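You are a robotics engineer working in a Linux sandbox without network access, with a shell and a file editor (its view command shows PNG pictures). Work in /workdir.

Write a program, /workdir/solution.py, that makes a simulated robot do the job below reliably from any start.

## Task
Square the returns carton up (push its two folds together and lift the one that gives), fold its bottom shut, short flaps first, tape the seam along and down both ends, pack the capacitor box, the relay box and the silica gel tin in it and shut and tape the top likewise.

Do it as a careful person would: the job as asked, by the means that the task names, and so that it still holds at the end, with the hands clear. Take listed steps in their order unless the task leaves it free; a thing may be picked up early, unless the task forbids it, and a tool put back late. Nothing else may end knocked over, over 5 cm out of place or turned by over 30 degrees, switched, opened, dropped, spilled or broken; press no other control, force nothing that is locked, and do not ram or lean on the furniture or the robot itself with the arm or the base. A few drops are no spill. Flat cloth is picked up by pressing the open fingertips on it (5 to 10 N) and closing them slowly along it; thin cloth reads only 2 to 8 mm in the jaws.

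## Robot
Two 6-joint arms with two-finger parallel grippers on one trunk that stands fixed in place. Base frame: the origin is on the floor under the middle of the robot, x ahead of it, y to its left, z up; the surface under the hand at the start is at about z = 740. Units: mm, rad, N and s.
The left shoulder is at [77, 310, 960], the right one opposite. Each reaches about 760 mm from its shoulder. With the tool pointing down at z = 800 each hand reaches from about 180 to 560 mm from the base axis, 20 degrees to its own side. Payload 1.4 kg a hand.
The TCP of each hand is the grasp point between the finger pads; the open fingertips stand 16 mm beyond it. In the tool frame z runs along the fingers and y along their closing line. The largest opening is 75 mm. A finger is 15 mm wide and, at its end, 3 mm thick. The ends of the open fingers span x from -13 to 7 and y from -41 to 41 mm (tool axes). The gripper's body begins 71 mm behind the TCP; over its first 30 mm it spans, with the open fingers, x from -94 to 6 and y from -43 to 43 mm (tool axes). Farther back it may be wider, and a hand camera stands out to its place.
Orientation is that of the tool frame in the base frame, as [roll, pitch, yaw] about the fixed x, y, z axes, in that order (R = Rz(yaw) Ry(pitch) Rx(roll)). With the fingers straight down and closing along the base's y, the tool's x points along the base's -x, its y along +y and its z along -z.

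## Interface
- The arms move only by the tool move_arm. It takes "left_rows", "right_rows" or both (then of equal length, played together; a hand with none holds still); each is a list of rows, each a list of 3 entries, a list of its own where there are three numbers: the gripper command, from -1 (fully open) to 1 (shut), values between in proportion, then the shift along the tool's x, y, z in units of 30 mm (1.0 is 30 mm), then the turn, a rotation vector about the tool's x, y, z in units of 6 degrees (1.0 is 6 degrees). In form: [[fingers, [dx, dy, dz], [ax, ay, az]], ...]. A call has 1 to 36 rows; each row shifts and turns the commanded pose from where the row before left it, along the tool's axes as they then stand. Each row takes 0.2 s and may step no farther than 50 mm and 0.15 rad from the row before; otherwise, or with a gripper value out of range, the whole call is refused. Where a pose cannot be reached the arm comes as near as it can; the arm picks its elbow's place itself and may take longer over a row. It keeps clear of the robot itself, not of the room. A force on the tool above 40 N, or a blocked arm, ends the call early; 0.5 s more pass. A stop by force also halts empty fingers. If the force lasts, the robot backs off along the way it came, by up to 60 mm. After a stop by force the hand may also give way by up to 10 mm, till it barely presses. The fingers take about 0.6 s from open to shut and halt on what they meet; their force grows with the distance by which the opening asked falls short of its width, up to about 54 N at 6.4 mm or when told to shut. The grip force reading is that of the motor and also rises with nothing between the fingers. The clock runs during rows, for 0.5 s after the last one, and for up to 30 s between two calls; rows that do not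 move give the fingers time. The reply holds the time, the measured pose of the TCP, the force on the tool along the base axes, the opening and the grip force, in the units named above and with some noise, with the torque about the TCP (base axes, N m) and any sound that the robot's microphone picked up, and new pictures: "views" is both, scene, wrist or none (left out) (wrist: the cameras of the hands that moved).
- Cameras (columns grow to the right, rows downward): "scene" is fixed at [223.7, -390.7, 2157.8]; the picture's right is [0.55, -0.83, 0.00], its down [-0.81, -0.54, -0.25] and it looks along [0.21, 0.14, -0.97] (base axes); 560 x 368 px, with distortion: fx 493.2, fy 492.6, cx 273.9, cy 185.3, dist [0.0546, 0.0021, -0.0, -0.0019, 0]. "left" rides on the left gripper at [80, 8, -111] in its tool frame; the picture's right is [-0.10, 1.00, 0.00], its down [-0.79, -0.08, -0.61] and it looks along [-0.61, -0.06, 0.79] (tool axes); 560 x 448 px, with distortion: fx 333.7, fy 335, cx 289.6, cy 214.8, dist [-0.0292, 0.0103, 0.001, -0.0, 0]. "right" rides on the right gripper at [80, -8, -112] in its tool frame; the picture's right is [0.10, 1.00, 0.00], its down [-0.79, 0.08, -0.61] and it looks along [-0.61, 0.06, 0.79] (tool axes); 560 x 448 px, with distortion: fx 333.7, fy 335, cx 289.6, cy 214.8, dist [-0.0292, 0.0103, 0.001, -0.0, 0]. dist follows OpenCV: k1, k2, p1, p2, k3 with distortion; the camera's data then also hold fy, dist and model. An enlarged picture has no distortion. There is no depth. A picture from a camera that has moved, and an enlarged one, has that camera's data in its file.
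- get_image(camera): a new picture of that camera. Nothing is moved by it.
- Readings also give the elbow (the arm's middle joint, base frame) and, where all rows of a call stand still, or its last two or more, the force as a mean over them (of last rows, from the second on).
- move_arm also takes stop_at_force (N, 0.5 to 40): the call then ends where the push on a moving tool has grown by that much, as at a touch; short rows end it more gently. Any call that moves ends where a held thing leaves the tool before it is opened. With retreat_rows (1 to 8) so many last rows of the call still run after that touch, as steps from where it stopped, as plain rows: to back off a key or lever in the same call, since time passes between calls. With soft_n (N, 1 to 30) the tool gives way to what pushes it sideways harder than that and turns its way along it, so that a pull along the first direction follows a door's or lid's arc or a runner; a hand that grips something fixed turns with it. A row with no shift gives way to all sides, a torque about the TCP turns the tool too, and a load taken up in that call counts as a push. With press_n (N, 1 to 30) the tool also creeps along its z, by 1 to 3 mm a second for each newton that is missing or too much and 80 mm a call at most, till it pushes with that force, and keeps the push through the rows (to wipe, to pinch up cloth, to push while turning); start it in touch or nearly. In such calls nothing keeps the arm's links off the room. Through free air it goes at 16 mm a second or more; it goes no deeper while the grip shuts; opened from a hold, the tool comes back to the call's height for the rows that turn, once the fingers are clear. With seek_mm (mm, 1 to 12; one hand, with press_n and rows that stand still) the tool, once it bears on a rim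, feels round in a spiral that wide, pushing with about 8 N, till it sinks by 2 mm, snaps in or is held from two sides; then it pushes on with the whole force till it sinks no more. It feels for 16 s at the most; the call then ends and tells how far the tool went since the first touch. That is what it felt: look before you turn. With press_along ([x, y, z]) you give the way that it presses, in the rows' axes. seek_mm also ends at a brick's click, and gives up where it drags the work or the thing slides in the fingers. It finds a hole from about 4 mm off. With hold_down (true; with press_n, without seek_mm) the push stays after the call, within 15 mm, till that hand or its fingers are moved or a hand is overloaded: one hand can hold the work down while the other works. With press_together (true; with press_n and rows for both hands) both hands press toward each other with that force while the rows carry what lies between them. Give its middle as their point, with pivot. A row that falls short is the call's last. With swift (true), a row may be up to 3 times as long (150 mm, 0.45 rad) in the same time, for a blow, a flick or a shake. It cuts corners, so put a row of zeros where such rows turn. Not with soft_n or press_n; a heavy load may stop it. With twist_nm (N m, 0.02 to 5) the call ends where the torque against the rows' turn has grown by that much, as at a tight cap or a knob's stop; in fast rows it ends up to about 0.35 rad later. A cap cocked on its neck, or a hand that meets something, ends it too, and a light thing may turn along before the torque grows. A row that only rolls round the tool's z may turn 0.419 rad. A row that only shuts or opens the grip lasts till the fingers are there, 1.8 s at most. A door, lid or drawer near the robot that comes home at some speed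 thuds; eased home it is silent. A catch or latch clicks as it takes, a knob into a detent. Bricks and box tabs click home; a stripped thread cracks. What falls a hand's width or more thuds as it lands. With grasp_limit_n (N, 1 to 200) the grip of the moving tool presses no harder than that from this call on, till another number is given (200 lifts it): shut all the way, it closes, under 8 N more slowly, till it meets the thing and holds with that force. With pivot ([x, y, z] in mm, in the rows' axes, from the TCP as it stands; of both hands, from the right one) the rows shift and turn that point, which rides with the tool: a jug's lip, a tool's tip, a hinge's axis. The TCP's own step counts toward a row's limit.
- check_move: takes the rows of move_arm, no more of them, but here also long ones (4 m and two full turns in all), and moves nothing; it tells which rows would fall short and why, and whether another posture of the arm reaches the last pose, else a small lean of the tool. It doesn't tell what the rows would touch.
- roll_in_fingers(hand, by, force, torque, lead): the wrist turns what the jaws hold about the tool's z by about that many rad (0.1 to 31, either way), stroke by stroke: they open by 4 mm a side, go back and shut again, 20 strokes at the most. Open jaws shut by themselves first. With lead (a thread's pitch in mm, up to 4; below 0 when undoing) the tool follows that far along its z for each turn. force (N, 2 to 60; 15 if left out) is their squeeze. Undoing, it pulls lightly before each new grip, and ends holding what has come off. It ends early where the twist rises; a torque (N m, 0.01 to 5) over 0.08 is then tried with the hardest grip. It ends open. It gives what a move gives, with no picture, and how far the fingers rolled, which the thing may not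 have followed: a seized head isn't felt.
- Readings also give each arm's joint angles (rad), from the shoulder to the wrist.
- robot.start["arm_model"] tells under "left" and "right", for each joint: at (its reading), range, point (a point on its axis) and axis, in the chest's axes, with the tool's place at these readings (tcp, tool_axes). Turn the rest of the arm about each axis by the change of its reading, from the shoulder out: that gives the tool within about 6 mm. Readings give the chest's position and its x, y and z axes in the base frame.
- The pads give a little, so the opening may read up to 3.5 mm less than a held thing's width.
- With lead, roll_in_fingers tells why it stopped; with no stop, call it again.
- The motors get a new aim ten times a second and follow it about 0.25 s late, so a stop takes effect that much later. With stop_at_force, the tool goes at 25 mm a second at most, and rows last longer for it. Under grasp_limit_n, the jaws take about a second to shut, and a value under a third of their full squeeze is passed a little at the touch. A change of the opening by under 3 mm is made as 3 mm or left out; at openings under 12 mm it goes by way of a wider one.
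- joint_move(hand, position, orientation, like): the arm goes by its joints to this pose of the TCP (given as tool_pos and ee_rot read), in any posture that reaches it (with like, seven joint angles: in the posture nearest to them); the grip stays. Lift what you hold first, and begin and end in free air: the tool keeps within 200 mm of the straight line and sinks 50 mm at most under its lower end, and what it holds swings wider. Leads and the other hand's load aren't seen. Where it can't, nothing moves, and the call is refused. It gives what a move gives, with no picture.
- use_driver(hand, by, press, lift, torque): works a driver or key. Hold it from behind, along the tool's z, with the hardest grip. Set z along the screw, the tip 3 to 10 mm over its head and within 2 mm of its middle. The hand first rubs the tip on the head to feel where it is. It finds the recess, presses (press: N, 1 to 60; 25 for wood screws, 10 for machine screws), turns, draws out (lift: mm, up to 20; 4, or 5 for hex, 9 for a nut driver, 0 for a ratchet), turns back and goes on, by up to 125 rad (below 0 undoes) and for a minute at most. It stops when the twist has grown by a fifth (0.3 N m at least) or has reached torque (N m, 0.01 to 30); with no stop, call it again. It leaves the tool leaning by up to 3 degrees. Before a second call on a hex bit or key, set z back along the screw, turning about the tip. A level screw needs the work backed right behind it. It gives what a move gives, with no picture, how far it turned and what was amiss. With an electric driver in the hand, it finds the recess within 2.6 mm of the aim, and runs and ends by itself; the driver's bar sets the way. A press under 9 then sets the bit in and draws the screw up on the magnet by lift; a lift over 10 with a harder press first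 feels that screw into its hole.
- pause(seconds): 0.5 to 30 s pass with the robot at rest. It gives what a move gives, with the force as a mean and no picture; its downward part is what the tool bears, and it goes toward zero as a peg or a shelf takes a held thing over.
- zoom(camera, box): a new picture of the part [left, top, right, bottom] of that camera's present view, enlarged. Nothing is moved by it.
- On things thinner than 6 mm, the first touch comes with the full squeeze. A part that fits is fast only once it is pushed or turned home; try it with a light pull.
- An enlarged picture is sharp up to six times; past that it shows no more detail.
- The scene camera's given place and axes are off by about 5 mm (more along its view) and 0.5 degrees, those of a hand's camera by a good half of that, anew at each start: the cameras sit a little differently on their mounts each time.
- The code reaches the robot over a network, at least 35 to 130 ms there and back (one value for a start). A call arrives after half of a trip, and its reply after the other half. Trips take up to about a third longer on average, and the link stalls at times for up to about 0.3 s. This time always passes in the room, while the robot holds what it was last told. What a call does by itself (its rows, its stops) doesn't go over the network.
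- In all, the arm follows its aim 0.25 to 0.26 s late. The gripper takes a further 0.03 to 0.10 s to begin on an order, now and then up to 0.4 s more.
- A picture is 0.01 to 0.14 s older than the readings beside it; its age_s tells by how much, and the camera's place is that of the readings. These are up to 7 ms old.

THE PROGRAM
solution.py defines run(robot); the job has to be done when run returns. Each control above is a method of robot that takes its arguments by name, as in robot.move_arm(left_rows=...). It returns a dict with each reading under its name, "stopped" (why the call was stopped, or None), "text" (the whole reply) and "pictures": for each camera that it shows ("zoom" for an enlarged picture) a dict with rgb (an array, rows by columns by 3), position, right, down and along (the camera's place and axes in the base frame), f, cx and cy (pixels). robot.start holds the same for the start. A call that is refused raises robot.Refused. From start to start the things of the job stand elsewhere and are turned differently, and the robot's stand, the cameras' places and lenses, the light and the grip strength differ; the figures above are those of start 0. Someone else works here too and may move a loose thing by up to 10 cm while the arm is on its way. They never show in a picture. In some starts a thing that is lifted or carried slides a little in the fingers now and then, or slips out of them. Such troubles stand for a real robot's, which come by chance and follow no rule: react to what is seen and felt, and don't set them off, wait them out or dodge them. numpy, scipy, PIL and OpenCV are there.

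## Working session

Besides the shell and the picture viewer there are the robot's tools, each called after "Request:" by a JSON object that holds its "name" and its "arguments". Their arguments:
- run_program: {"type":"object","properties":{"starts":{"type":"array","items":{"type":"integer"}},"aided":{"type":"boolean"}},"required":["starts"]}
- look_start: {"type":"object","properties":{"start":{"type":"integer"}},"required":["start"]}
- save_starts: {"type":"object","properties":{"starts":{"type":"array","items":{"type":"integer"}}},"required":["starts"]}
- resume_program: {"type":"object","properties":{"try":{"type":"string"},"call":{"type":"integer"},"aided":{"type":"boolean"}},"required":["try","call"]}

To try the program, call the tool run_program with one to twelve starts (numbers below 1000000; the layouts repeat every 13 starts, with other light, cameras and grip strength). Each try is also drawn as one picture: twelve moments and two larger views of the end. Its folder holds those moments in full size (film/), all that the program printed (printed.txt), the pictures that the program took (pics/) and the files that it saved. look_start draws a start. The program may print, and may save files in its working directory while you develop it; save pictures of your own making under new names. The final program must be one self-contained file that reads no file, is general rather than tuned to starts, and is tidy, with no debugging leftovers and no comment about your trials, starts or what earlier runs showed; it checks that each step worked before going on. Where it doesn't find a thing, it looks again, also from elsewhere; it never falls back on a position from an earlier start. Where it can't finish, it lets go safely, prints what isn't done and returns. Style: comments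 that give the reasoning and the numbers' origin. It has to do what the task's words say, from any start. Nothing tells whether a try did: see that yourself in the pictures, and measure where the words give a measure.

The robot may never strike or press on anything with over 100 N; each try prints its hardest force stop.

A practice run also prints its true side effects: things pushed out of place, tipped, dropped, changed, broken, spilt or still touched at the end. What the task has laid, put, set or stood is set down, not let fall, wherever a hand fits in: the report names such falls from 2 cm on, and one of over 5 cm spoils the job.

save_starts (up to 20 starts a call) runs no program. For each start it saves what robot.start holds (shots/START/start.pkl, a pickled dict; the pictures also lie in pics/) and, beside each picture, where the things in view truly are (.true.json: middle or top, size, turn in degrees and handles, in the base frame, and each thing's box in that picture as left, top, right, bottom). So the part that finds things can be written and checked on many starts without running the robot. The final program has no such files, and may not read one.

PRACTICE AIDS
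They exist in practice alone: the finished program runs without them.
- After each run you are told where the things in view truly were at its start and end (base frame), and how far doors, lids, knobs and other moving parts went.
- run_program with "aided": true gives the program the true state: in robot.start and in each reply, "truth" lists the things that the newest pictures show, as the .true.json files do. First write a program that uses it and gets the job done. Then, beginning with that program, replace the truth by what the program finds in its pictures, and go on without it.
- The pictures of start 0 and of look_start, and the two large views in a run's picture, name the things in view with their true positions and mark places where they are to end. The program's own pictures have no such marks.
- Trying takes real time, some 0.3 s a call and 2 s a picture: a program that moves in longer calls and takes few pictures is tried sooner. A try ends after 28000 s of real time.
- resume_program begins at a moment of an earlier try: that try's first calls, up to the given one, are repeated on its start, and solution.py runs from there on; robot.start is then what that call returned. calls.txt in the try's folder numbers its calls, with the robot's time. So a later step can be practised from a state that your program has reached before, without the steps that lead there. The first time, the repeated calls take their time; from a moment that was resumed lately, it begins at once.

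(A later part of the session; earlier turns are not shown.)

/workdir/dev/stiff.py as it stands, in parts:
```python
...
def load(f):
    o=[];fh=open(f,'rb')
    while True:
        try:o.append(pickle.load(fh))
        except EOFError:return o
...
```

View /tmp/a.png

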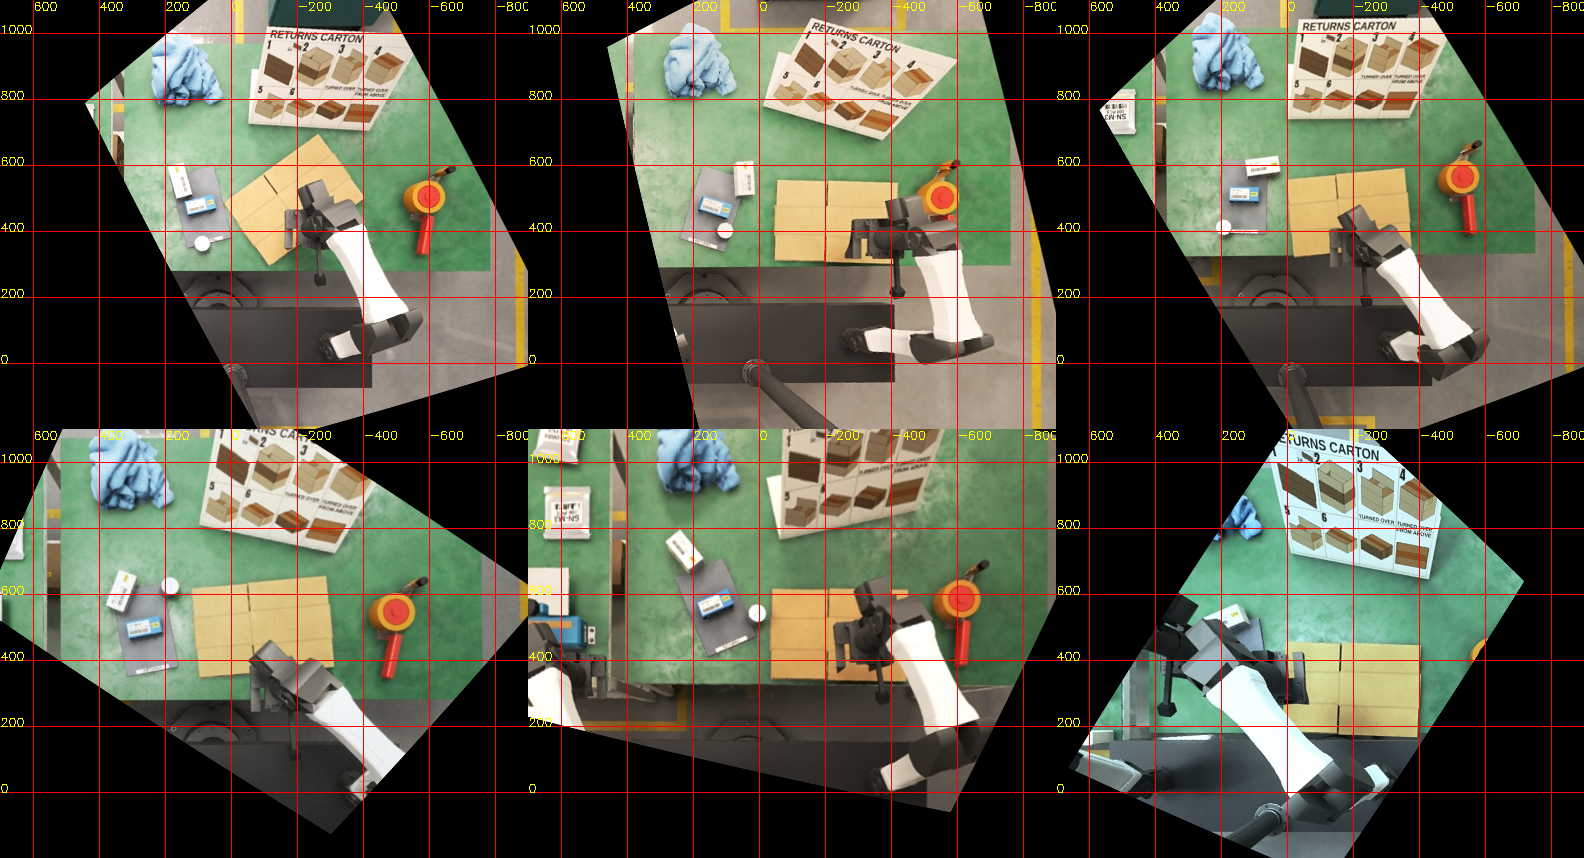

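```bash
cd /workdir; ls; ls runs | tail -30; wc -l dev/*.py solution.py; cat dev/kin.py; cat dev/geo.py
```

```text
dev
pics
runs
shots
solution.py
start0
002_start0
003_start0
004_start6
005_start6
006_start6
007_start6
008_start6
009_start6
010_start19
010_start6
011_start19
012_start6
013_start6
014_start6
015_start6
016_start6
017_start6
018_start6
019_start6
020_start6
021_start6
   67 dev/geo.py
   61 dev/kin.py
  216 dev/lib.py
   17 dev/mont.py
   18 dev/stiff.py
   29 solution.py
  408 total
import numpy as np
from scipy.spatial.transform import Rotation as Ro
np.set_printoptions(precision=1,suppress=True,linewidth=170)
def A(*a): return np.array(a,float)
def unit(v):
    v=np.asarray(v,float); return v/np.linalg.norm(v)
def rot(axis,a): return Ro.from_rotvec(unit(axis)*a).as_matrix()
X,Y,Z=np.eye(3)
D=np.pi/180
def Rz(a): return rot(Z,a)
def Ry(a): return rot(Y,a)
def Rx(a): return rot(X,a)
def rv(R): return Ro.from_matrix(R).as_rotvec()
R_FWD=np.array([[0,0,1],[0,1,0],[-1,0,0]],float)
LO=A(-2.583,-1.536,0.035,-1.536,-1.536,-2.059); HI=A(3.019,2.059,3.054,1.536,1.536,2.059)
SIDE={'left':1,'right':-1}
def canon(h,q):
    s=-SIDE[h]
    return A(s*q[0],q[1],q[3],q[4],-s*(q[5]-np.pi/2),s*q[6])
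def uncanon(h,c):
    s=-SIDE[h]
    return [s*c[0],c[1],0.0,c[2],c[3],-s*c[4]+np.pi/2,s*c[5]]
def fk(h,c,full=False):
    o=A(60,300*SIDE[h],960)
    R1=Rz(c[0]); p2=o+R1@A(20,0,0)
    R2=R1@Ry(c[1]); p3=p2+R2@A(0,0,264)
    R3=R2@Ry(c[2]-np.pi/2); p4=p3+R3@A(245,0,60)
    R4=R3@Ry(c[3]); p5=p4+R4@A(74,0,0)
    R5=R4@Rz(c[4]); R6=R5@Rx(c[5])
    R=R6@R_FWD; p=p5+R@A(44,0,166.3)
    if full: return p,R,[o,p2,p3,p4,p5],[Z,R1@Y,R1@Y,R1@Y,R4@Z,R5@X]
    return p,R
def wrap(a): return (a+np.pi)%(2*np.pi)-np.pi
def ik(h,p,R):
    """returns (c, margin)  margin<0 unreachable"""
    o=A(60,300*SIDE[h],960)
    w=p-R@A(44,0,166.3)-o
    a1=np.arctan2(w[1],w[0]); R1=Rz(a1)
    w=R1.T@w; M=R1.T@R@R_FWD.T
    pitch=np.arctan2(-M[2,0],M[0,0]); yaw=np.arcsin(np.clip(M[1,0],-1,1)); roll=np.arctan2(-M[1,2],M[1,1])
    u=w-Ry(pitch)@A(74,0,0)-A(20,0,0)
    d=np.hypot(u[0],u[2]); l1,l2=264,np.hypot(245,60)
    cs=(d*d-l1*l1-l2*l2)/(2*l1*l2)
    e=np.arccos(np.clip(cs,-1,1))
    a2=np.arctan2(u[0],u[2])-np.arctan2(l2*np.sin(e),l1+l2*np.cos(e))
    a3=e+np.arctan2(60,245)
    a4=wrap(pitch-(a2+a3-np.pi/2))
    c=A(a1,a2,a3,a4,yaw,roll)
    m=min((c[1:]-LO[1:]).min(),(HI[1:]-c[1:]).min(),(l1+l2-d)/200)
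    return c,m
def tool(z,y=None,x=None):
    z=unit(z)
    if y is not None:
        y=np.asarray(y,float);y=unit(y-z*(y@z)); x=np.cross(y,z)
    else:
        x=np.asarray(x,float);x=unit(x-z*(x@z)); y=np.cross(z,x)
    return np.column_stack([x,y,z])
DOWN=tool(-Z,Y)
def down(yaw=0,lean=0,side=0):
    """tool down, heading yaw (deg); lean>0: fingertips point ahead along heading; side>0: tips point to the heading's left"""
    return Rz(yaw*D)@Rx(side*D)@Ry(-lean*D)@DOWN
from kin import *
_F=A([-7,1.5,12,4],[2,1.5,12,4],[-14,3,-6,6],[0,3,-6,6],[-26,5,-28,8],[-3,7,-28,9],[-50,9,-50,10],[-25,10,-52,13],[-5,11,-52,13],[-80,10,-62,12])
_B=A(*[[x,y,-78,14] for x in(-80,-44,-8) for y in(-32,0,32)],*[[-44,0,z,31] for z in(-105,-135,-165)],[-80,0,-100,18],[15,0,-120,9],[45,0,-120,9])
NAMES=['tip']*2+['f1']*2+['f2']*2+['f3']*4
NAMES=NAMES*2+['plate']*9+['motor']*4+['stalk']*2+['cam']+['wrist']*2+['fore']*5+['upper']*3
def handballs(h,g):
    a=37.5*(1-g)/2;f=_F+A(0,a,0,0)
    return np.vstack([f,f*A(1,-1,1,1),_B,[84,8*SIDE[h],-117,20]])
def balls(h,p,R,g):
    b=handballs(h,g);c=ik(h,p,R)[0];P=fk(h,c,True)[2]
    arm=[P[4]+(P[3]-P[4])*t for t in(.5,1)]+[P[3]+(P[2]-P[3])*t for t in(.2,.4,.6,.8,1)]+[P[2]+(P[1]-P[2])*t for t in(.3,.6,.9)]
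    return np.vstack([b[:,:3]@R.T+p,arm]),np.r_[b[:,3],36,38,36,36,36,42,48,42,42,50]
def box(c,size,R=np.eye(3),name=''): return (np.array(c,float),np.array(size,float)/2,R,name)
TABLE=box((500,0,640),(3000,3000,200),name='table')
def gaps(B,boxes):
    P,r=B;out=[]
    for c,hs,R,n in boxes:
        q=np.abs((P-c)@R)-hs;d=np.linalg.norm(np.maximum(q,0),axis=1)+np.minimum(q.max(1),0)-r
        out.append(d)
    return np.array(out)
def worst(h,p,R,g,boxes,skip=()):
    d=gaps(balls(h,p,R,g),boxes)
    for i,n in enumerate(NAMES):
        if n in skip:d[:,i]=999
    i,j=np.unravel_index(d.argmin(),d.shape);return round(d[i,j],1),boxes[i][3],NAMES[j]
def armgap(B1,B2):
    return (np.linalg.norm(B1[0][:,None]-B2[0],axis=2)-B1[1][:,None]-B2[1]).min()
def carton(C,M,th=90,bot=(0,0,0,0),top=(0,0,0,0)):
    """C: middle of the front wall's outer face; M columns u,v(toward top flaps),n(inward); flaps front,right,back,left"""
    e=A(np.cos(th*D),0,np.sin(th*D));k=[A(-118,0,2),A(118,0,2)];k+=[k[1]+166*e,k[0]+166*e];o=[]
    for i,n in enumerate('FRKL'):
        a,b=k[i],k[(i+1)%4];L=np.linalg.norm(b-a);d=(b-a)/L;inn=np.cross(d,Y);m=(a+b)/2
        o.append(box(C+M@m,(L+4,101,4),M@np.column_stack([d,Y,inn]),n+'W'))
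        for s,ang,t in((-1,bot[i],'BF'),(1,top[i],'TF')):
            f=s*Y*np.cos(ang*D)+inn*np.sin(ang*D);l=85 if i%2==0 else 82
            o.append(box(C+M@(m+s*Y*51+f*l/2),(L-3,l,4),M@np.column_stack([d,f,np.cross(d,f)]),n+t))
    return o
def ikv(h,p,R):
    """vectorised: p (...,3), R (...,3,3) -> joints, margin"""
    w=p-R@A(44,0,166.3)-A(60,300*SIDE[h],960)
    a1=np.arctan2(w[...,1],w[...,0]);c,s=np.cos(a1)[...,None],np.sin(a1)[...,None]
    N=R@R_FWD.T;M0=c*N[...,0,:]+s*N[...,1,:];M1=-s*N[...,0,:]+c*N[...,1,:];M2=N[...,2,:]
    pitch=np.arctan2(-M2[...,0],M0[...,0]);yaw=np.arcsin(np.clip(M1[...,0],-1,1));roll=np.arctan2(-M1[...,2],M1[...,1])
    x=np.hypot(w[...,0],w[...,1])-74*np.cos(pitch)-20;z=w[...,2]+74*np.sin(pitch)
    d=np.hypot(x,z);l1,l2=264,np.hypot(245,60);e=np.arccos(np.clip((d*d-l1*l1-l2*l2)/(2*l1*l2),-1,1))
    a2=np.arctan2(x,z)-np.arctan2(l2*np.sin(e),l1+l2*np.cos(e));a3=e+np.arctan2(60,245);a4=wrap(pitch-(a2+a3-np.pi/2))
    c=np.stack([a1,a2,a3,a4,yaw,roll],-1)
    return c,np.minimum(np.minimum((c-LO)[...,1:].min(-1),(HI-c)[...,1:].min(-1)),(l1+l2-d)/200)
def orients(hs=range(-120,121,15),ls=range(0,91,10),rs=range(-180,180,15)):
    K=[(a,b,c) for a in hs for b in ls for c in rs if b>0 or a==hs[0]]
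    k=np.array(K)*D
    return K,Ro.from_euler('ZY',np.c_[k[:,0],-k[:,1]]).as_matrix()@DOWN@Ro.from_euler('z',k[:,2:3]).as_matrix()
OK_,OR_=orients()
def ori(a,b,c): return down(a,b)@Rz(c*D)
def search(h,steps,g=1,pt=A(-3,0,16),skip=('tip',),top=5,mw=60,K=OK_,Rs=OR_,cap=15):
    """steps: (P,boxes[,turn]) ; one orientation for all"""
    b=handballs(h,g);b=b[[i for i in range(len(b)) if NAMES[i] not in skip]]
    idx=np.arange(len(Rs));m=np.full(len(Rs),9.);cl=np.full(len(Rs),999.)
    for st in steps:
        P,boxes=st[:2];R=Rs[idx] if len(st)<3 else st[2]@Rs[idx]
        p=P-R@pt;m[idx]=np.minimum(m[idx],ikv(h,p,R)[1]);k=m[idx]>-.05;idx,R,p=idx[k],R[k],p[k]
        Q=np.einsum('nij,bj->nbi',R,b[:,:3])+p[:,None]
        for c,hs,M,n in boxes:
            q=np.abs((Q-c)@M)-hs;d=np.linalg.norm(np.maximum(q,0),axis=2)+np.minimum(q.max(2),0)-b[:,3]
            cl[idx]=np.minimum(cl[idx],d.min(1))
    sc=np.minimum(np.minimum(m[idx]*mw,cl[idx]),cap)+.01*(m[idx]*mw+np.minimum(cl[idx],40))
    return [(K[i],round(float(m[i]),2),round(float(cl[i]),1)) for i in idx[np.argsort(-sc)[:top]]]
```

```bash
cd /workdir; cat dev/lib.py; cat dev/mont.py; cat solution.py
```

```text
import cv2,pickle,time,os
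from kin import *
from geo import *
H=('left','right')
class Rig:
    def __init__(s,robot,cmd=None):
        s.robot=robot; s.r=robot.start; s.n=0; s.world=[TABLE]
        s.cmd={h:s.pose(h) for h in H}
        s.g={h:(-1.0 if s.r[h+'_grip_width']>70 else 1.0) for h in H}
    def pose(s,h):
        return np.array(s.r[h+'_tool_pos'],float),Ro.from_euler('xyz',s.r[h+'_ee_rot']).as_matrix()
    def say(s,tag=''):
        o=[f"[{tag}] t={s.r['clock']:.1f} stop={s.r['stopped']}"]
        for h in H:
            p,R=s.pose(h);cp,cR=s.cmd[h]
            o.append(f"   {h[0]} p={p} err={p-cp} aerr={rv(R@cR.T)/D} F={np.array(s.r[h+'_wrist_force'])} T={s.r[h+'_ft_torque']} w={s.r[h+'_grip_width']} gf={s.r[h+'_gripper_force']}")
        ex=[l for l in s.r['text'].split('\n') if not l.startswith(('clock','left_','right_','chest'))]
        print('\n'.join(o+['   | '+l for l in ex]))
    def call(s,**k):
        s.r=s.robot.move_arm(**k)
        if not s.r['stopped'] and 'out of reach' not in s.r['text']:
            pickle.dump((dict(s.cmd),{k:v for k,v in s.r.items() if k not in('pictures','truth')}),open('log.pkl','ab'))
        return s.r
    def play(s,paths,views=None,**k):
        """paths: hand -> list of (p,R,g) one per row"""
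        n=max(len(v) for v in paths.values())
        paths={h:list(v)+[v[-1]]*(n-len(v)) for h,v in paths.items()}
        for h,v in paths.items():
            w=min(worst(h,p,R,g,s.world,('tip','f1'))for p,R,g in v)
            if w[0]<0:
                print('COLLIDES',h,w)
                if w[0]<-8: raise SystemExit
        for i in range(0,n,36):
            a={}
            for h,v in paths.items():
                p0,R0=s.cmd[h];rows=[]
                for p,R,g in v[i:i+36]:
                    rows.append([float(g),(R0.T@(p-p0)/30).tolist(),(rv(R0.T@R)/(6*D)).tolist()]);p0,R0=p,R
                a[h+'_rows']=rows;s.cmd[h]=(p0,R0);s.g[h]=g
            if views and i+36>=n: a['views']=views
            s.call(**a,**k)
            if s.r['stopped'] or 'out of reach' in s.r['text']:
                print('STOPPED',[l for l in s.r['text'].split('\n') if not l.startswith(('clock','left_','right_','chest')) and 'allow a turn' not in l])
                for h in paths: s.cmd[h]=s.pose(h)
                break
        return s.r
    def line(s,h,pts,step=30,astep=0.12,n=None):
        out=[];p0,R0=s.cmd[h];g=s.g[h]
        for w in pts:
            p=p0 if w[0] is None else np.array(w[0],float);R=R0 if len(w)<2 or w[1] is None else w[1]
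            if len(w)>2:g=w[2]
            v=rv(R0.T@R);m=n or max(1,int(np.ceil(max(np.linalg.norm(p-p0)/step,np.linalg.norm(v)/astep))))
            for i in range(1,m+1): out.append((p0+(p-p0)*i/m,R0@Ro.from_rotvec(v*i/m).as_matrix(),g))
            p0,R0=p,R
        return out
    def go(s,left=None,right=None,step=30,astep=0.12,hold=0,**k):
        P={}
        for h,v in (('left',left),('right',right)):
            if v is not None:
                P[h]=s.line(h,v if isinstance(v,list) else [v],step,astep);P[h]+=[P[h][-1]]*hold
                m=min(ik(h,p,R)[1] for p,R,g in P[h])
                if m<0.02: print('WARN margin',h,round(m,2),min([ik(h,p,R) for p,R,g in P[h]],key=lambda a:a[1])[0]/D)
        return s.play(P,**k)
    def jline(s,h,pts,step=40,astep=0.13):
        out=[];p0,R0=s.cmd[h];g=s.g[h]
        for w in pts:
            p,R=np.array(w[0],float),w[1]
            if len(w)>2:g=w[2]
            c0=ik(h,p0,R0)[0];c1,m=ik(h,p,R)
            if m<0.02: print('WARN target margin',h,round(m,2),p,c1/D)
            c1=np.clip(c1,LO+.01,HI-.01)
            for n in range(1,200):
                ps=[(p0,R0)]+[fk(h,c0+(c1-c0)*i/n) for i in range(1,n+1)]
                if all(np.linalg.norm(a[0]-b[0])<step and np.linalg.norm(rv(a[1].T@b[1]))<astep for a,b in zip(ps,ps[1:])):break
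            out+=[(a,b,g) for a,b in ps[1:]];p0,R0=ps[-1]
        return out
    def jgo(s,left=None,right=None,step=40,astep=0.13,hold=1,**k):
        P={}
        for h,v in (('left',left),('right',right)):
            if v is not None:
                P[h]=s.jline(h,v if isinstance(v,list) else [v],step,astep);P[h]+=[P[h][-1]]*hold
        return s.play(P,**k)
    def grip(s,h,g,n=2,**k):
        return s.play({h:[s.cmd[h]+(g,)]*n},**k)
    def pic(s,cam,name=None,box=None):
        r=s.robot.get_image(camera=cam) if box is None else s.robot.zoom(camera=cam,box=box)
        p=r['pictures'][cam if box is None else 'zoom']
        if name:
            s.n+=1;f=f'v{s.n:02d}_{name}'
            cv2.imwrite(f+'.png',p['rgb'][:,:,::-1]);pickle.dump((p,{k:v for k,v in s.r.items() if k!='pictures'},r.get('truth')),open(f+'.pkl','wb'))
        s.truth=r.get('truth')
        return p
    def look(s,pt,size=300,name='z',cam='scene'):
        c=s.robot.start['pictures'].get(cam) if cam=='scene' else None
        if c is None:
            if not hasattr(s,'sc') or cam!='scene': c=s.pic(cam)
            else: c=s.sc
        if cam=='scene': s.sc=c
        u=project(c,pt);d=(np.array(pt)-c['position'])@c['along'];w=size*c['f']/d/2
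        hh,ww=c['rgb'].shape[:2];w2=min(w*ww/hh,ww/2);w=min(w,hh/2)
        x=np.clip(u[0],w2,ww-w2);y=np.clip(u[1],w,hh-w)
        return s.pic(cam,name,[int(x-w2),int(y-w),int(x+w2),int(y+w)])
def project(c,P):
    d=np.asarray(P,float)-c['position'];z=d@c['along'];x=d@c['right']/z;y=d@c['down']/z
    if 'dist' in c:
        k1,k2,p1,p2,k3=c['dist'];r=x*x+y*y;f=1+k1*r+k2*r*r+k3*r**3
        x,y=x*f+2*p1*x*y+p2*(r+2*x*x),y*f+p1*(r+2*y*y)+2*p2*x*y
    return np.stack([c['cx']+c['f']*x,c['cy']+c.get('fy',c['f'])*y],-1)
def ray(c,uv):
    uv=np.asarray(uv,float);x=(uv[...,0]-c['cx'])/c['f'];y=(uv[...,1]-c['cy'])/c.get('fy',c['f'])
    if 'dist' in c:
        k1,k2,p1,p2,k3=c['dist'];x0,y0=x,y
        for _ in range(8):
            r=x*x+y*y;f=1+k1*r+k2*r*r+k3*r**3
            x,y=(x0-2*p1*x*y-p2*(r+2*x*x))/f,(y0-p1*(r+2*y*y)-2*p2*x*y)/f
    return x[...,None]*c['right']+y[...,None]*c['down']+c['along']
def onz(c,uv,z):
    d=ray(c,uv);return c['position']+d*((z-c['position'][2])/d[...,2])[...,None]
def T(truth,name):
    for t in truth or []:
        if t['name']==name: return t
GUN=False
TIP=A(-3,0,16)
def tip(p,R,*g): return (np.array(p,float)-R@TIP,R)+g
def one(g,tag,hs=H):
    o=f"{tag} t={g.r['clock']:.0f}"
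    for h in hs:
        p,R=g.pose(h);cp,cR=g.cmd[h]
        o+=f" | {h[0]} tip={p+R@TIP} e={p-cp} F={np.array(g.r[h+'_wrist_force'])}"
        if g.r[h+'_grip_width']>.5 and g.r[h+'_grip_width']<74: o+=f" w={g.r[h+'_grip_width']}"
    ex=[l for l in g.r['text'].split('\n') if not l.startswith(('clock','left_','right_','chest')) and 'allow a turn' not in l]
    print(o,*ex)
def state(g,tag=''):
    t=g.robot.check_move(right_rows=[[g.g['right'],[0,0,0],[0,0,0]]]).get('truth') or []
    o=[]
    for x in sorted(t,key=lambda x:x['name']):
        n=x['name'].replace('returns carton','')
        if 'now' in x and (abs(x['now'])<1 or 'back wall' in n):continue
        if 'now' in x:o.append(''.join(w[0] for w in n.split()).upper().replace('BBF','KBF').replace('BTF','KTF')+f"={x['now']:.0f}")
        elif n=='':o.append(f"C={x['centre']} yaw={x['yaw']} tilt={x['tilt']}")
        elif 'gun' in n and GUN:o.append(f"gun={x['centre']} yaw={x['yaw']} tilt={x['tilt']}")
        elif 'tape' in n and 'gun' not in n:o.append(str(x))
    print('   STATE',tag,*o)
    return t
KQ=A(280,350,350,30,11.5,9)
def jac(h,c,pt=None):
    p,R,P,Ax=fk(h,c,True);P=[P[0],P[1],P[2],P[3],P[4],P[4]]
    if pt is not None:p=pt
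    return np.array([np.r_[np.cross(a,(p-o)/1000),a] for a,o in zip(Ax,P)]).T
def push(h,w,F,pt=None):
    """command that makes the hand, standing at w, push with F (N) at pt (default: fingertip)"""
    c=ik(h,w[0],w[1])[0]
    if pt is None:pt=w[0]+w[1]@TIP
    return fk(h,c+jac(h,c,pt)[:3].T@np.asarray(F,float)/KQ)+tuple(w[2:])
def quiet():
    import sys
    sys.stdout=open('out.txt','w',buffering=1)
CAM={'left':A(80,8,-111),'right':A(80,-8,-112)}
def campose(h,target,direction,dist,minz=760,rolls=range(-180,180,10),ups=(12,20,27)):
    """tool pose that puts the camera at target - dist*direction with the target in the free upper part of the picture"""
    d=unit(direction);cp=np.array(target,float)-dist*d;best=None
    for up in ups:
      dt=A(-np.sin((38-up)*D),0,np.cos((38-up)*D))
      B=np.column_stack([dt,Y,np.cross(dt,Y)])
      for r in rolls:
        e=unit(np.cross(Z,d)) if abs(d[2])<.99 else Y;e=rot(d,r*D)@e
        R=np.column_stack([d,e,np.cross(d,e)])@B.T;p=cp-R@CAM[h]
        pts=[p+R@A(x,y,z) for x,y,z in [(0,41,16),(0,-41,16),(-94,70,-71),(-94,-70,-71),(6,70,-71),(6,-70,-71),(-44,0,-200)]]
        if min(q[2] for q in pts)<minz:continue
        m=ik(h,p,R)[1]
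        if best is None or m>best[0]:best=(m,p,R)
    if best is None or best[0]<.03:print('WARN campose',best and best[0])
    return best[1],best[2]
def at(h,R,pt,P,F=(0,0,0),*g):
    """command that puts tool point pt at P while pushing with F"""
    P=np.asarray(P,float)
    return push(h,(P-R@pt,R)+g,F,P)
def resumed(robot,run):
    """Rig for a resumed run: takes the commanded poses from that run's log"""
    import glob
    g=Rig(robot);best=None
    f=open(glob.glob(f'/workdir/runs/{run:03d}_*')[0]+'/log.pkl','rb') if isinstance(run,int) else open(f'/workdir/runs/{run}/log.pkl','rb')
    try:
        while True:
            c,r=pickle.load(f)
            if r['clock']<=robot.start['clock']+.3: best=c
    except EOFError: pass
    g.cmd=best
    return g
def sq(h,yaw,beta,phi):
    return Rz(yaw*D)@Ry(-phi*D)@down(-90*SIDE[h],beta)
def oline(g,h,pts,pt=TIP,step=15,astep=.1):
    """tool point pt goes straight through the waypoints (P,R[,grip]); the orientation follows the joints"""
    p0,R0=g.cmd[h];P0=p0+R0@pt;gr=g.g[h];out=[]
    for w in pts:
        P1,R1=np.array(w[0],float),w[1]
        if len(w)>2:gr=w[2]
        c0=ik(h,P0-R0@pt,R0)[0];c1=ik(h,P1-R1@pt,R1)[0]
        n=int(max(1,np.ceil(np.linalg.norm(P1-P0)/step),np.ceil(np.abs(c1-c0)[3:].sum()/astep*.8),np.ceil(np.linalg.norm(rv(R0.T@R1))/astep)))
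        for i in range(1,n+1):
            R=fk(h,c0+(c1-c0)*i/n)[1];out.append((P0+(P1-P0)*i/n-R@pt,R,gr))
        P0,R0=P1,R1
    m=min(ik(h,p,R)[1] for p,R,_ in out)
    if m<.02:print('WARN oline',h,round(m,2))
    return out

def gunR(t,psi):
    gx=-(np.cos(psi*D)*Z+np.sin(psi*D)*t);gy=-(np.cos(psi*D)*t-np.sin(psi*D)*Z);return np.column_stack([gx,gy,np.cross(gx,gy)])
def grasp(gx,lam,flip):
    z=A(np.sin(lam*D),0,-np.cos(lam*D));return A(gx,-17,0),tool(z,y=Y*(-1 if flip else 1))
ROLLER=A(138,-48,0)
def sync(g,h,p,R):
    g.r=g.robot.joint_move(hand=h,position=list(map(float,p)),orientation=Ro.from_matrix(R).as_euler('xyz').tolist());g.cmd[h]=(np.array(p,float),R)
def tapes(g):
    t=g.robot.check_move(right_rows=[[g.g['right'],[0,0,0],[0,0,0]]]).get('truth') or []
    return [x['name'] for x in t]
import sys,glob,cv2,numpy as np,os
# mont.py run pattern cols [scale]
run=sorted(glob.glob(f'/workdir/runs/{int(sys.argv[1]):03d}_*')) if sys.argv[1].isdigit() else [sys.argv[1]]
pats=sys.argv[2].split(',') if len(sys.argv)>2 else ['v*.png']
cols=int(sys.argv[3]) if len(sys.argv)>3 else 3
sc=float(sys.argv[4]) if len(sys.argv)>4 else 1
fs=[f for r in run for p in pats for f in sorted(glob.glob(r+'/'+p)) if f.endswith(('.png','.jpg'))]
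ims=[cv2.imread(f) for f in fs]
W=int(560*sc);ims=[cv2.resize(i,(W,int(i.shape[0]*W/i.shape[1])),interpolation=cv2.INTER_AREA if sc<1 else cv2.INTER_CUBIC) for i in ims]
for i,f in zip(ims,fs):
    cv2.putText(i,os.path.basename(f)[:-4],(3,14),0,.5,(0,0,0),3);cv2.putText(i,os.path.basename(f)[:-4],(3,14),0,.5,(0,255,255),1)
rows=[]
for i in range(0,len(ims),cols):
    r=ims[i:i+cols];h=max(a.shape[0] for a in r);o=np.zeros((h,W*cols,3),np.uint8)
    for j,a in enumerate(r):o[:a.shape[0],j*W:(j+1)*W]=a
    rows.append(o)
cv2.imwrite('/tmp/a.png',np.vstack(rows));print(len(ims),'pics')
import sys; sys.path.insert(0,'/workdir/dev')
from lib import *
def run(robot):
    quiet()
    g=resumed(robot,12)
    C,yaw=A(484,1,740),5
    u=Rz((yaw-90)*D)@X;v=np.cross(Z,u)
    P=lambda a,b,c:C+a*u+b*v+c*Z
    RL=down(yaw,5,-33)
    PT=A(-3,4,7)
    def arc(a,R,dz=0):
        c=A(118+168*np.cos(a*D),3+168*np.sin(a*D))
        return at('right',R,PT,P(c[0]+1,0,c[1]+dz))
    g.go(right=[arc(78,down(yaw,20,-22),-1),arc(86,down(yaw,35,-38),-2)],hold=1,step=12);one(g,'corner');state(g)
    RT=down(-50,35)
    g.go(left=tip(P(-150,0,60),RL),step=20,hold=1);state(g)
    g.jgo(left=[tip(P(-170,0,200),RT),tip(P(-80,0,200),RT)])
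    g.go(left=[tip(P(-80,0,172),RT),push('left',tip(P(-80,0,170),RT),-10*Z)],step=8,hold=1);one(g,'roof');state(g)
    RF=ori(-15,80,-90)
    g.go(right=tip(P(170,0,215),down(yaw,35,-20)),step=20,hold=1);state(g)
    fl=lambda a:tip(P(118-68*np.sin(a*D)+6*np.cos(a*D),-51-68*np.cos(a*D)-6*np.sin(a*D),85),RF)
    g.jgo(right=[tip(P(230,-140,160),down(0,60)),tip(P(175,-130,100),RF)]);one(g,'pre');state(g)
    g.go(right=tip(P(135,-119,85),RF),step=15)
    for top in (30,60,90,115):
        g.go(right=[fl(a) for a in range(0,top+1,5)],step=15,hold=2);one(g,top,['right']);state(g,'bent')
        if top==90:g.pic('right','r')
        g.go(right=[fl(a) for a in range(top,-6,-15)],step=25,hold=1);state(g,'free')
    robot.pause(seconds=10);state(g,'later')
    g.look(P(0,0,50),450,'s');g.pic('right','r')
```

View /workdir/start0/pics/000_scene.png

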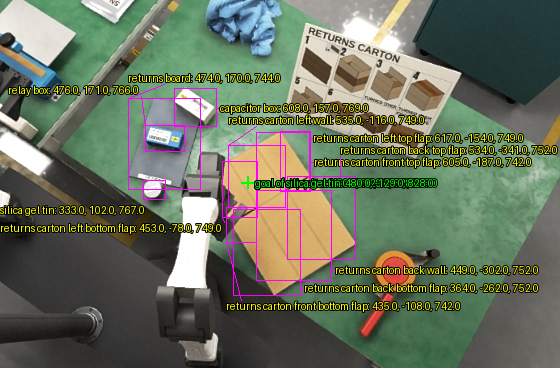

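```bash
cd /workdir; cat shots/6/pics/000_scene.true.json | python3 -c "
import json,sys
d=json.load(sys.stdin)
for x in (d if isinstance(d,list) else d.get('things',d)): print(x)
"; ls runs/012_start6 runs/012_start6/film; cat runs/012_start6/calls.txt | head -50
```

```text
{'name': 'returns carton', 'centre': [491.0, -7.0, 742.0], 'size': [240.0, 101.0, 4.0], 'yaw': -85.0, 'tilt': 0, 'foot_top_z': [740.0, 743.0]}
{'name': 'capacitor box', 'centre': [599.0, 328.0, 769.0], 'size': [110.0, 54.0, 42.0], 'yaw': -21.0, 'tilt': 0, 'foot_top_z': [748.0, 790.0], 'box': [140, 220, 174, 271]}
{'name': 'returns carton inside', 'top': [446.0, -11.0, 828.0], 'size': [228.0, 158.0], 'yaw': -85.0}
{'name': 'relay box', 'centre': [494.0, 263.0, 766.0], 'size': [100.0, 48.0, 36.0], 'yaw': -79.0, 'tilt': 0, 'foot_top_z': [748.0, 784.0], 'box': [179, 245, 226, 290]}
{'name': 'silica gel tin', 'centre': [611.0, 190.0, 769.0], 'size': [52.0, 52.0, 47.0], 'yaw': -178.0, 'tilt': 14, 'foot_top_z': [739.0, 799.0], 'box': [193, 197, 215, 223]}
{'name': 'returns carton front bottom flap', 'centre': [397.0, -15.0, 742.0], 'handles': [[360.0, 21.0, 742.0]], 'moves': 'turns', 'axis': [-0.08, 1.0, 0.0], 'pivot': [440.0, -11.0, 742.0], 'now': 0.0, 'shut_open': [90.0, 0.0], 'box': [274, 213, 344, 283]}
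{'name': 'returns carton left bottom flap', 'centre': [398.0, 21.0, 749.0], 'handles': [[366.0, -9.0, 750.0]], 'moves': 'turns', 'axis': [0.08, -1.0, 0.03], 'pivot': [441.0, 24.0, 749.0], 'now': 0.0, 'shut_open': [90.0, 0.0], 'box': [272, 213, 343, 282]}
{'name': 'returns carton back bottom flap', 'centre': [412.0, -184.0, 752.0], 'handles': [[380.0, -226.0, 752.0]], 'moves': 'turns', 'axis': [0.08, -1.0, 0.0], 'pivot': [455.0, -180.0, 752.0], 'now': 0.0, 'shut_open': [90.0, 0.0], 'box': [328, 157, 422, 220]}
{'name': 'returns carton left wall', 'centre': [488.0, 28.0, 749.0], 'moves': 'turns', 'axis': [-1.0, -0.08, 0.0], 'pivot': [495.0, -57.0, 750.0], 'now': 2.0, 'shut_open': [90.0, 0.0], 'box': [248, 183, 325, 255]}
{'name': 'returns carton back wall', 'centre': [505.0, -176.0, 752.0], 'moves': 'turns', 'axis': [-1.0, -0.08, 0.0], 'pivot': [515.0, -296.0, 750.0], 'now': 178.0, 'shut_open': [90.0, 0.0], 'box': [300, 127, 400, 213]}
{'name': 'returns carton left top flap', 'centre': [578.0, 36.0, 749.0], 'handles': [[612.0, 39.0, 749.0]], 'moves': 'turns', 'axis': [-0.08, 1.0, -0.03], 'pivot': [535.0, 32.0, 749.0], 'now': 0.0, 'shut_open': [90.0, 0.0], 'box': [229, 158, 300, 223]}
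{'name': 'returns carton front top flap', 'centre': [584.0, 1.0, 742.0], 'handles': [[619.0, 4.0, 742.0]], 'moves': 'turns', 'axis': [0.08, -1.0, 0.0], 'pivot': [541.0, -3.0, 742.0], 'now': 0.0, 'shut_open': [90.0, 0.0], 'box': [228, 156, 301, 221]}
{'name': 'returns board', 'centre': [492.0, 263.0, 744.0], 'size': [160.0, 260.0, 8.0], 'yaw': -79.0, 'tilt': 0, 'foot_top_z': [740.0, 748.0], 'box': [158, 209, 266, 335]}
{'name': 'returns carton back top flap', 'centre': [599.0, -168.0, 752.0], 'handles': [[633.0, -165.0, 752.0]], 'moves': 'turns', 'axis': [-0.08, 1.0, 0.0], 'pivot': [556.0, -172.0, 752.0], 'now': 0.0, 'shut_open': [90.0, 0.0], 'box': [281, 104, 372, 180]}
runs/012_start6:
calls.txt
film
film.png
log.pkl
out.txt
pics
printed.txt
solution.py
v01_s.pkl
v01_s.png
v02_s.pkl
v02_s.png
v03_s.pkl
v03_s.png
v04_s.pkl
v04_s.png

runs/012_start6/film:
00_0s.png
01_6s.png
02_12s.png
03_17s.png
04_22s.png
05_30s.png
06_45s.png
07_51s.png
08_56s.png
09_67s.png
10_73s.png
11_77s.png
1 3.3 s move_arm
2 3.4 s check_move
3 6.0 s move_arm
4 8.4 s move_arm
5 10.1 s move_arm
6 12.1 s move_arm
7 12.1 s zoom
8 14.0 s move_arm
9 14.1 s check_move
10 15.5 s move_arm
11 15.6 s check_move
12 17.0 s move_arm
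13 17.1 s check_move
14 17.1 s check_move
15 19.1 s move_arm
16 19.2 s check_move
17 20.6 s move_arm
18 20.7 s check_move
19 22.5 s move_arm
20 22.6 s check_move
21 24.8 s move_arm
22 24.9 s check_move
23 27.2 s move_arm
24 27.3 s check_move
25 29.7 s move_arm
26 29.8 s check_move
27 32.2 s move_arm
28 32.3 s check_move
29 36.7 s move_arm
30 36.8 s check_move
31 36.9 s zoom
32 41.5 s move_arm
33 41.6 s check_move
34 45.2 s pause
35 45.3 s check_move
36 50.9 s move_arm
37 51.0 s check_move
38 51.0 s zoom
39 56.5 s move_arm
40 56.6 s check_move
41 60.2 s pause
42 60.3 s check_move
43 66.7 s move_arm
44 66.8 s check_move
45 66.8 s zoom
46 73.1 s move_arm
47 73.2 s check_move
48 76.8 s pause
49 76.9 s check_move
```

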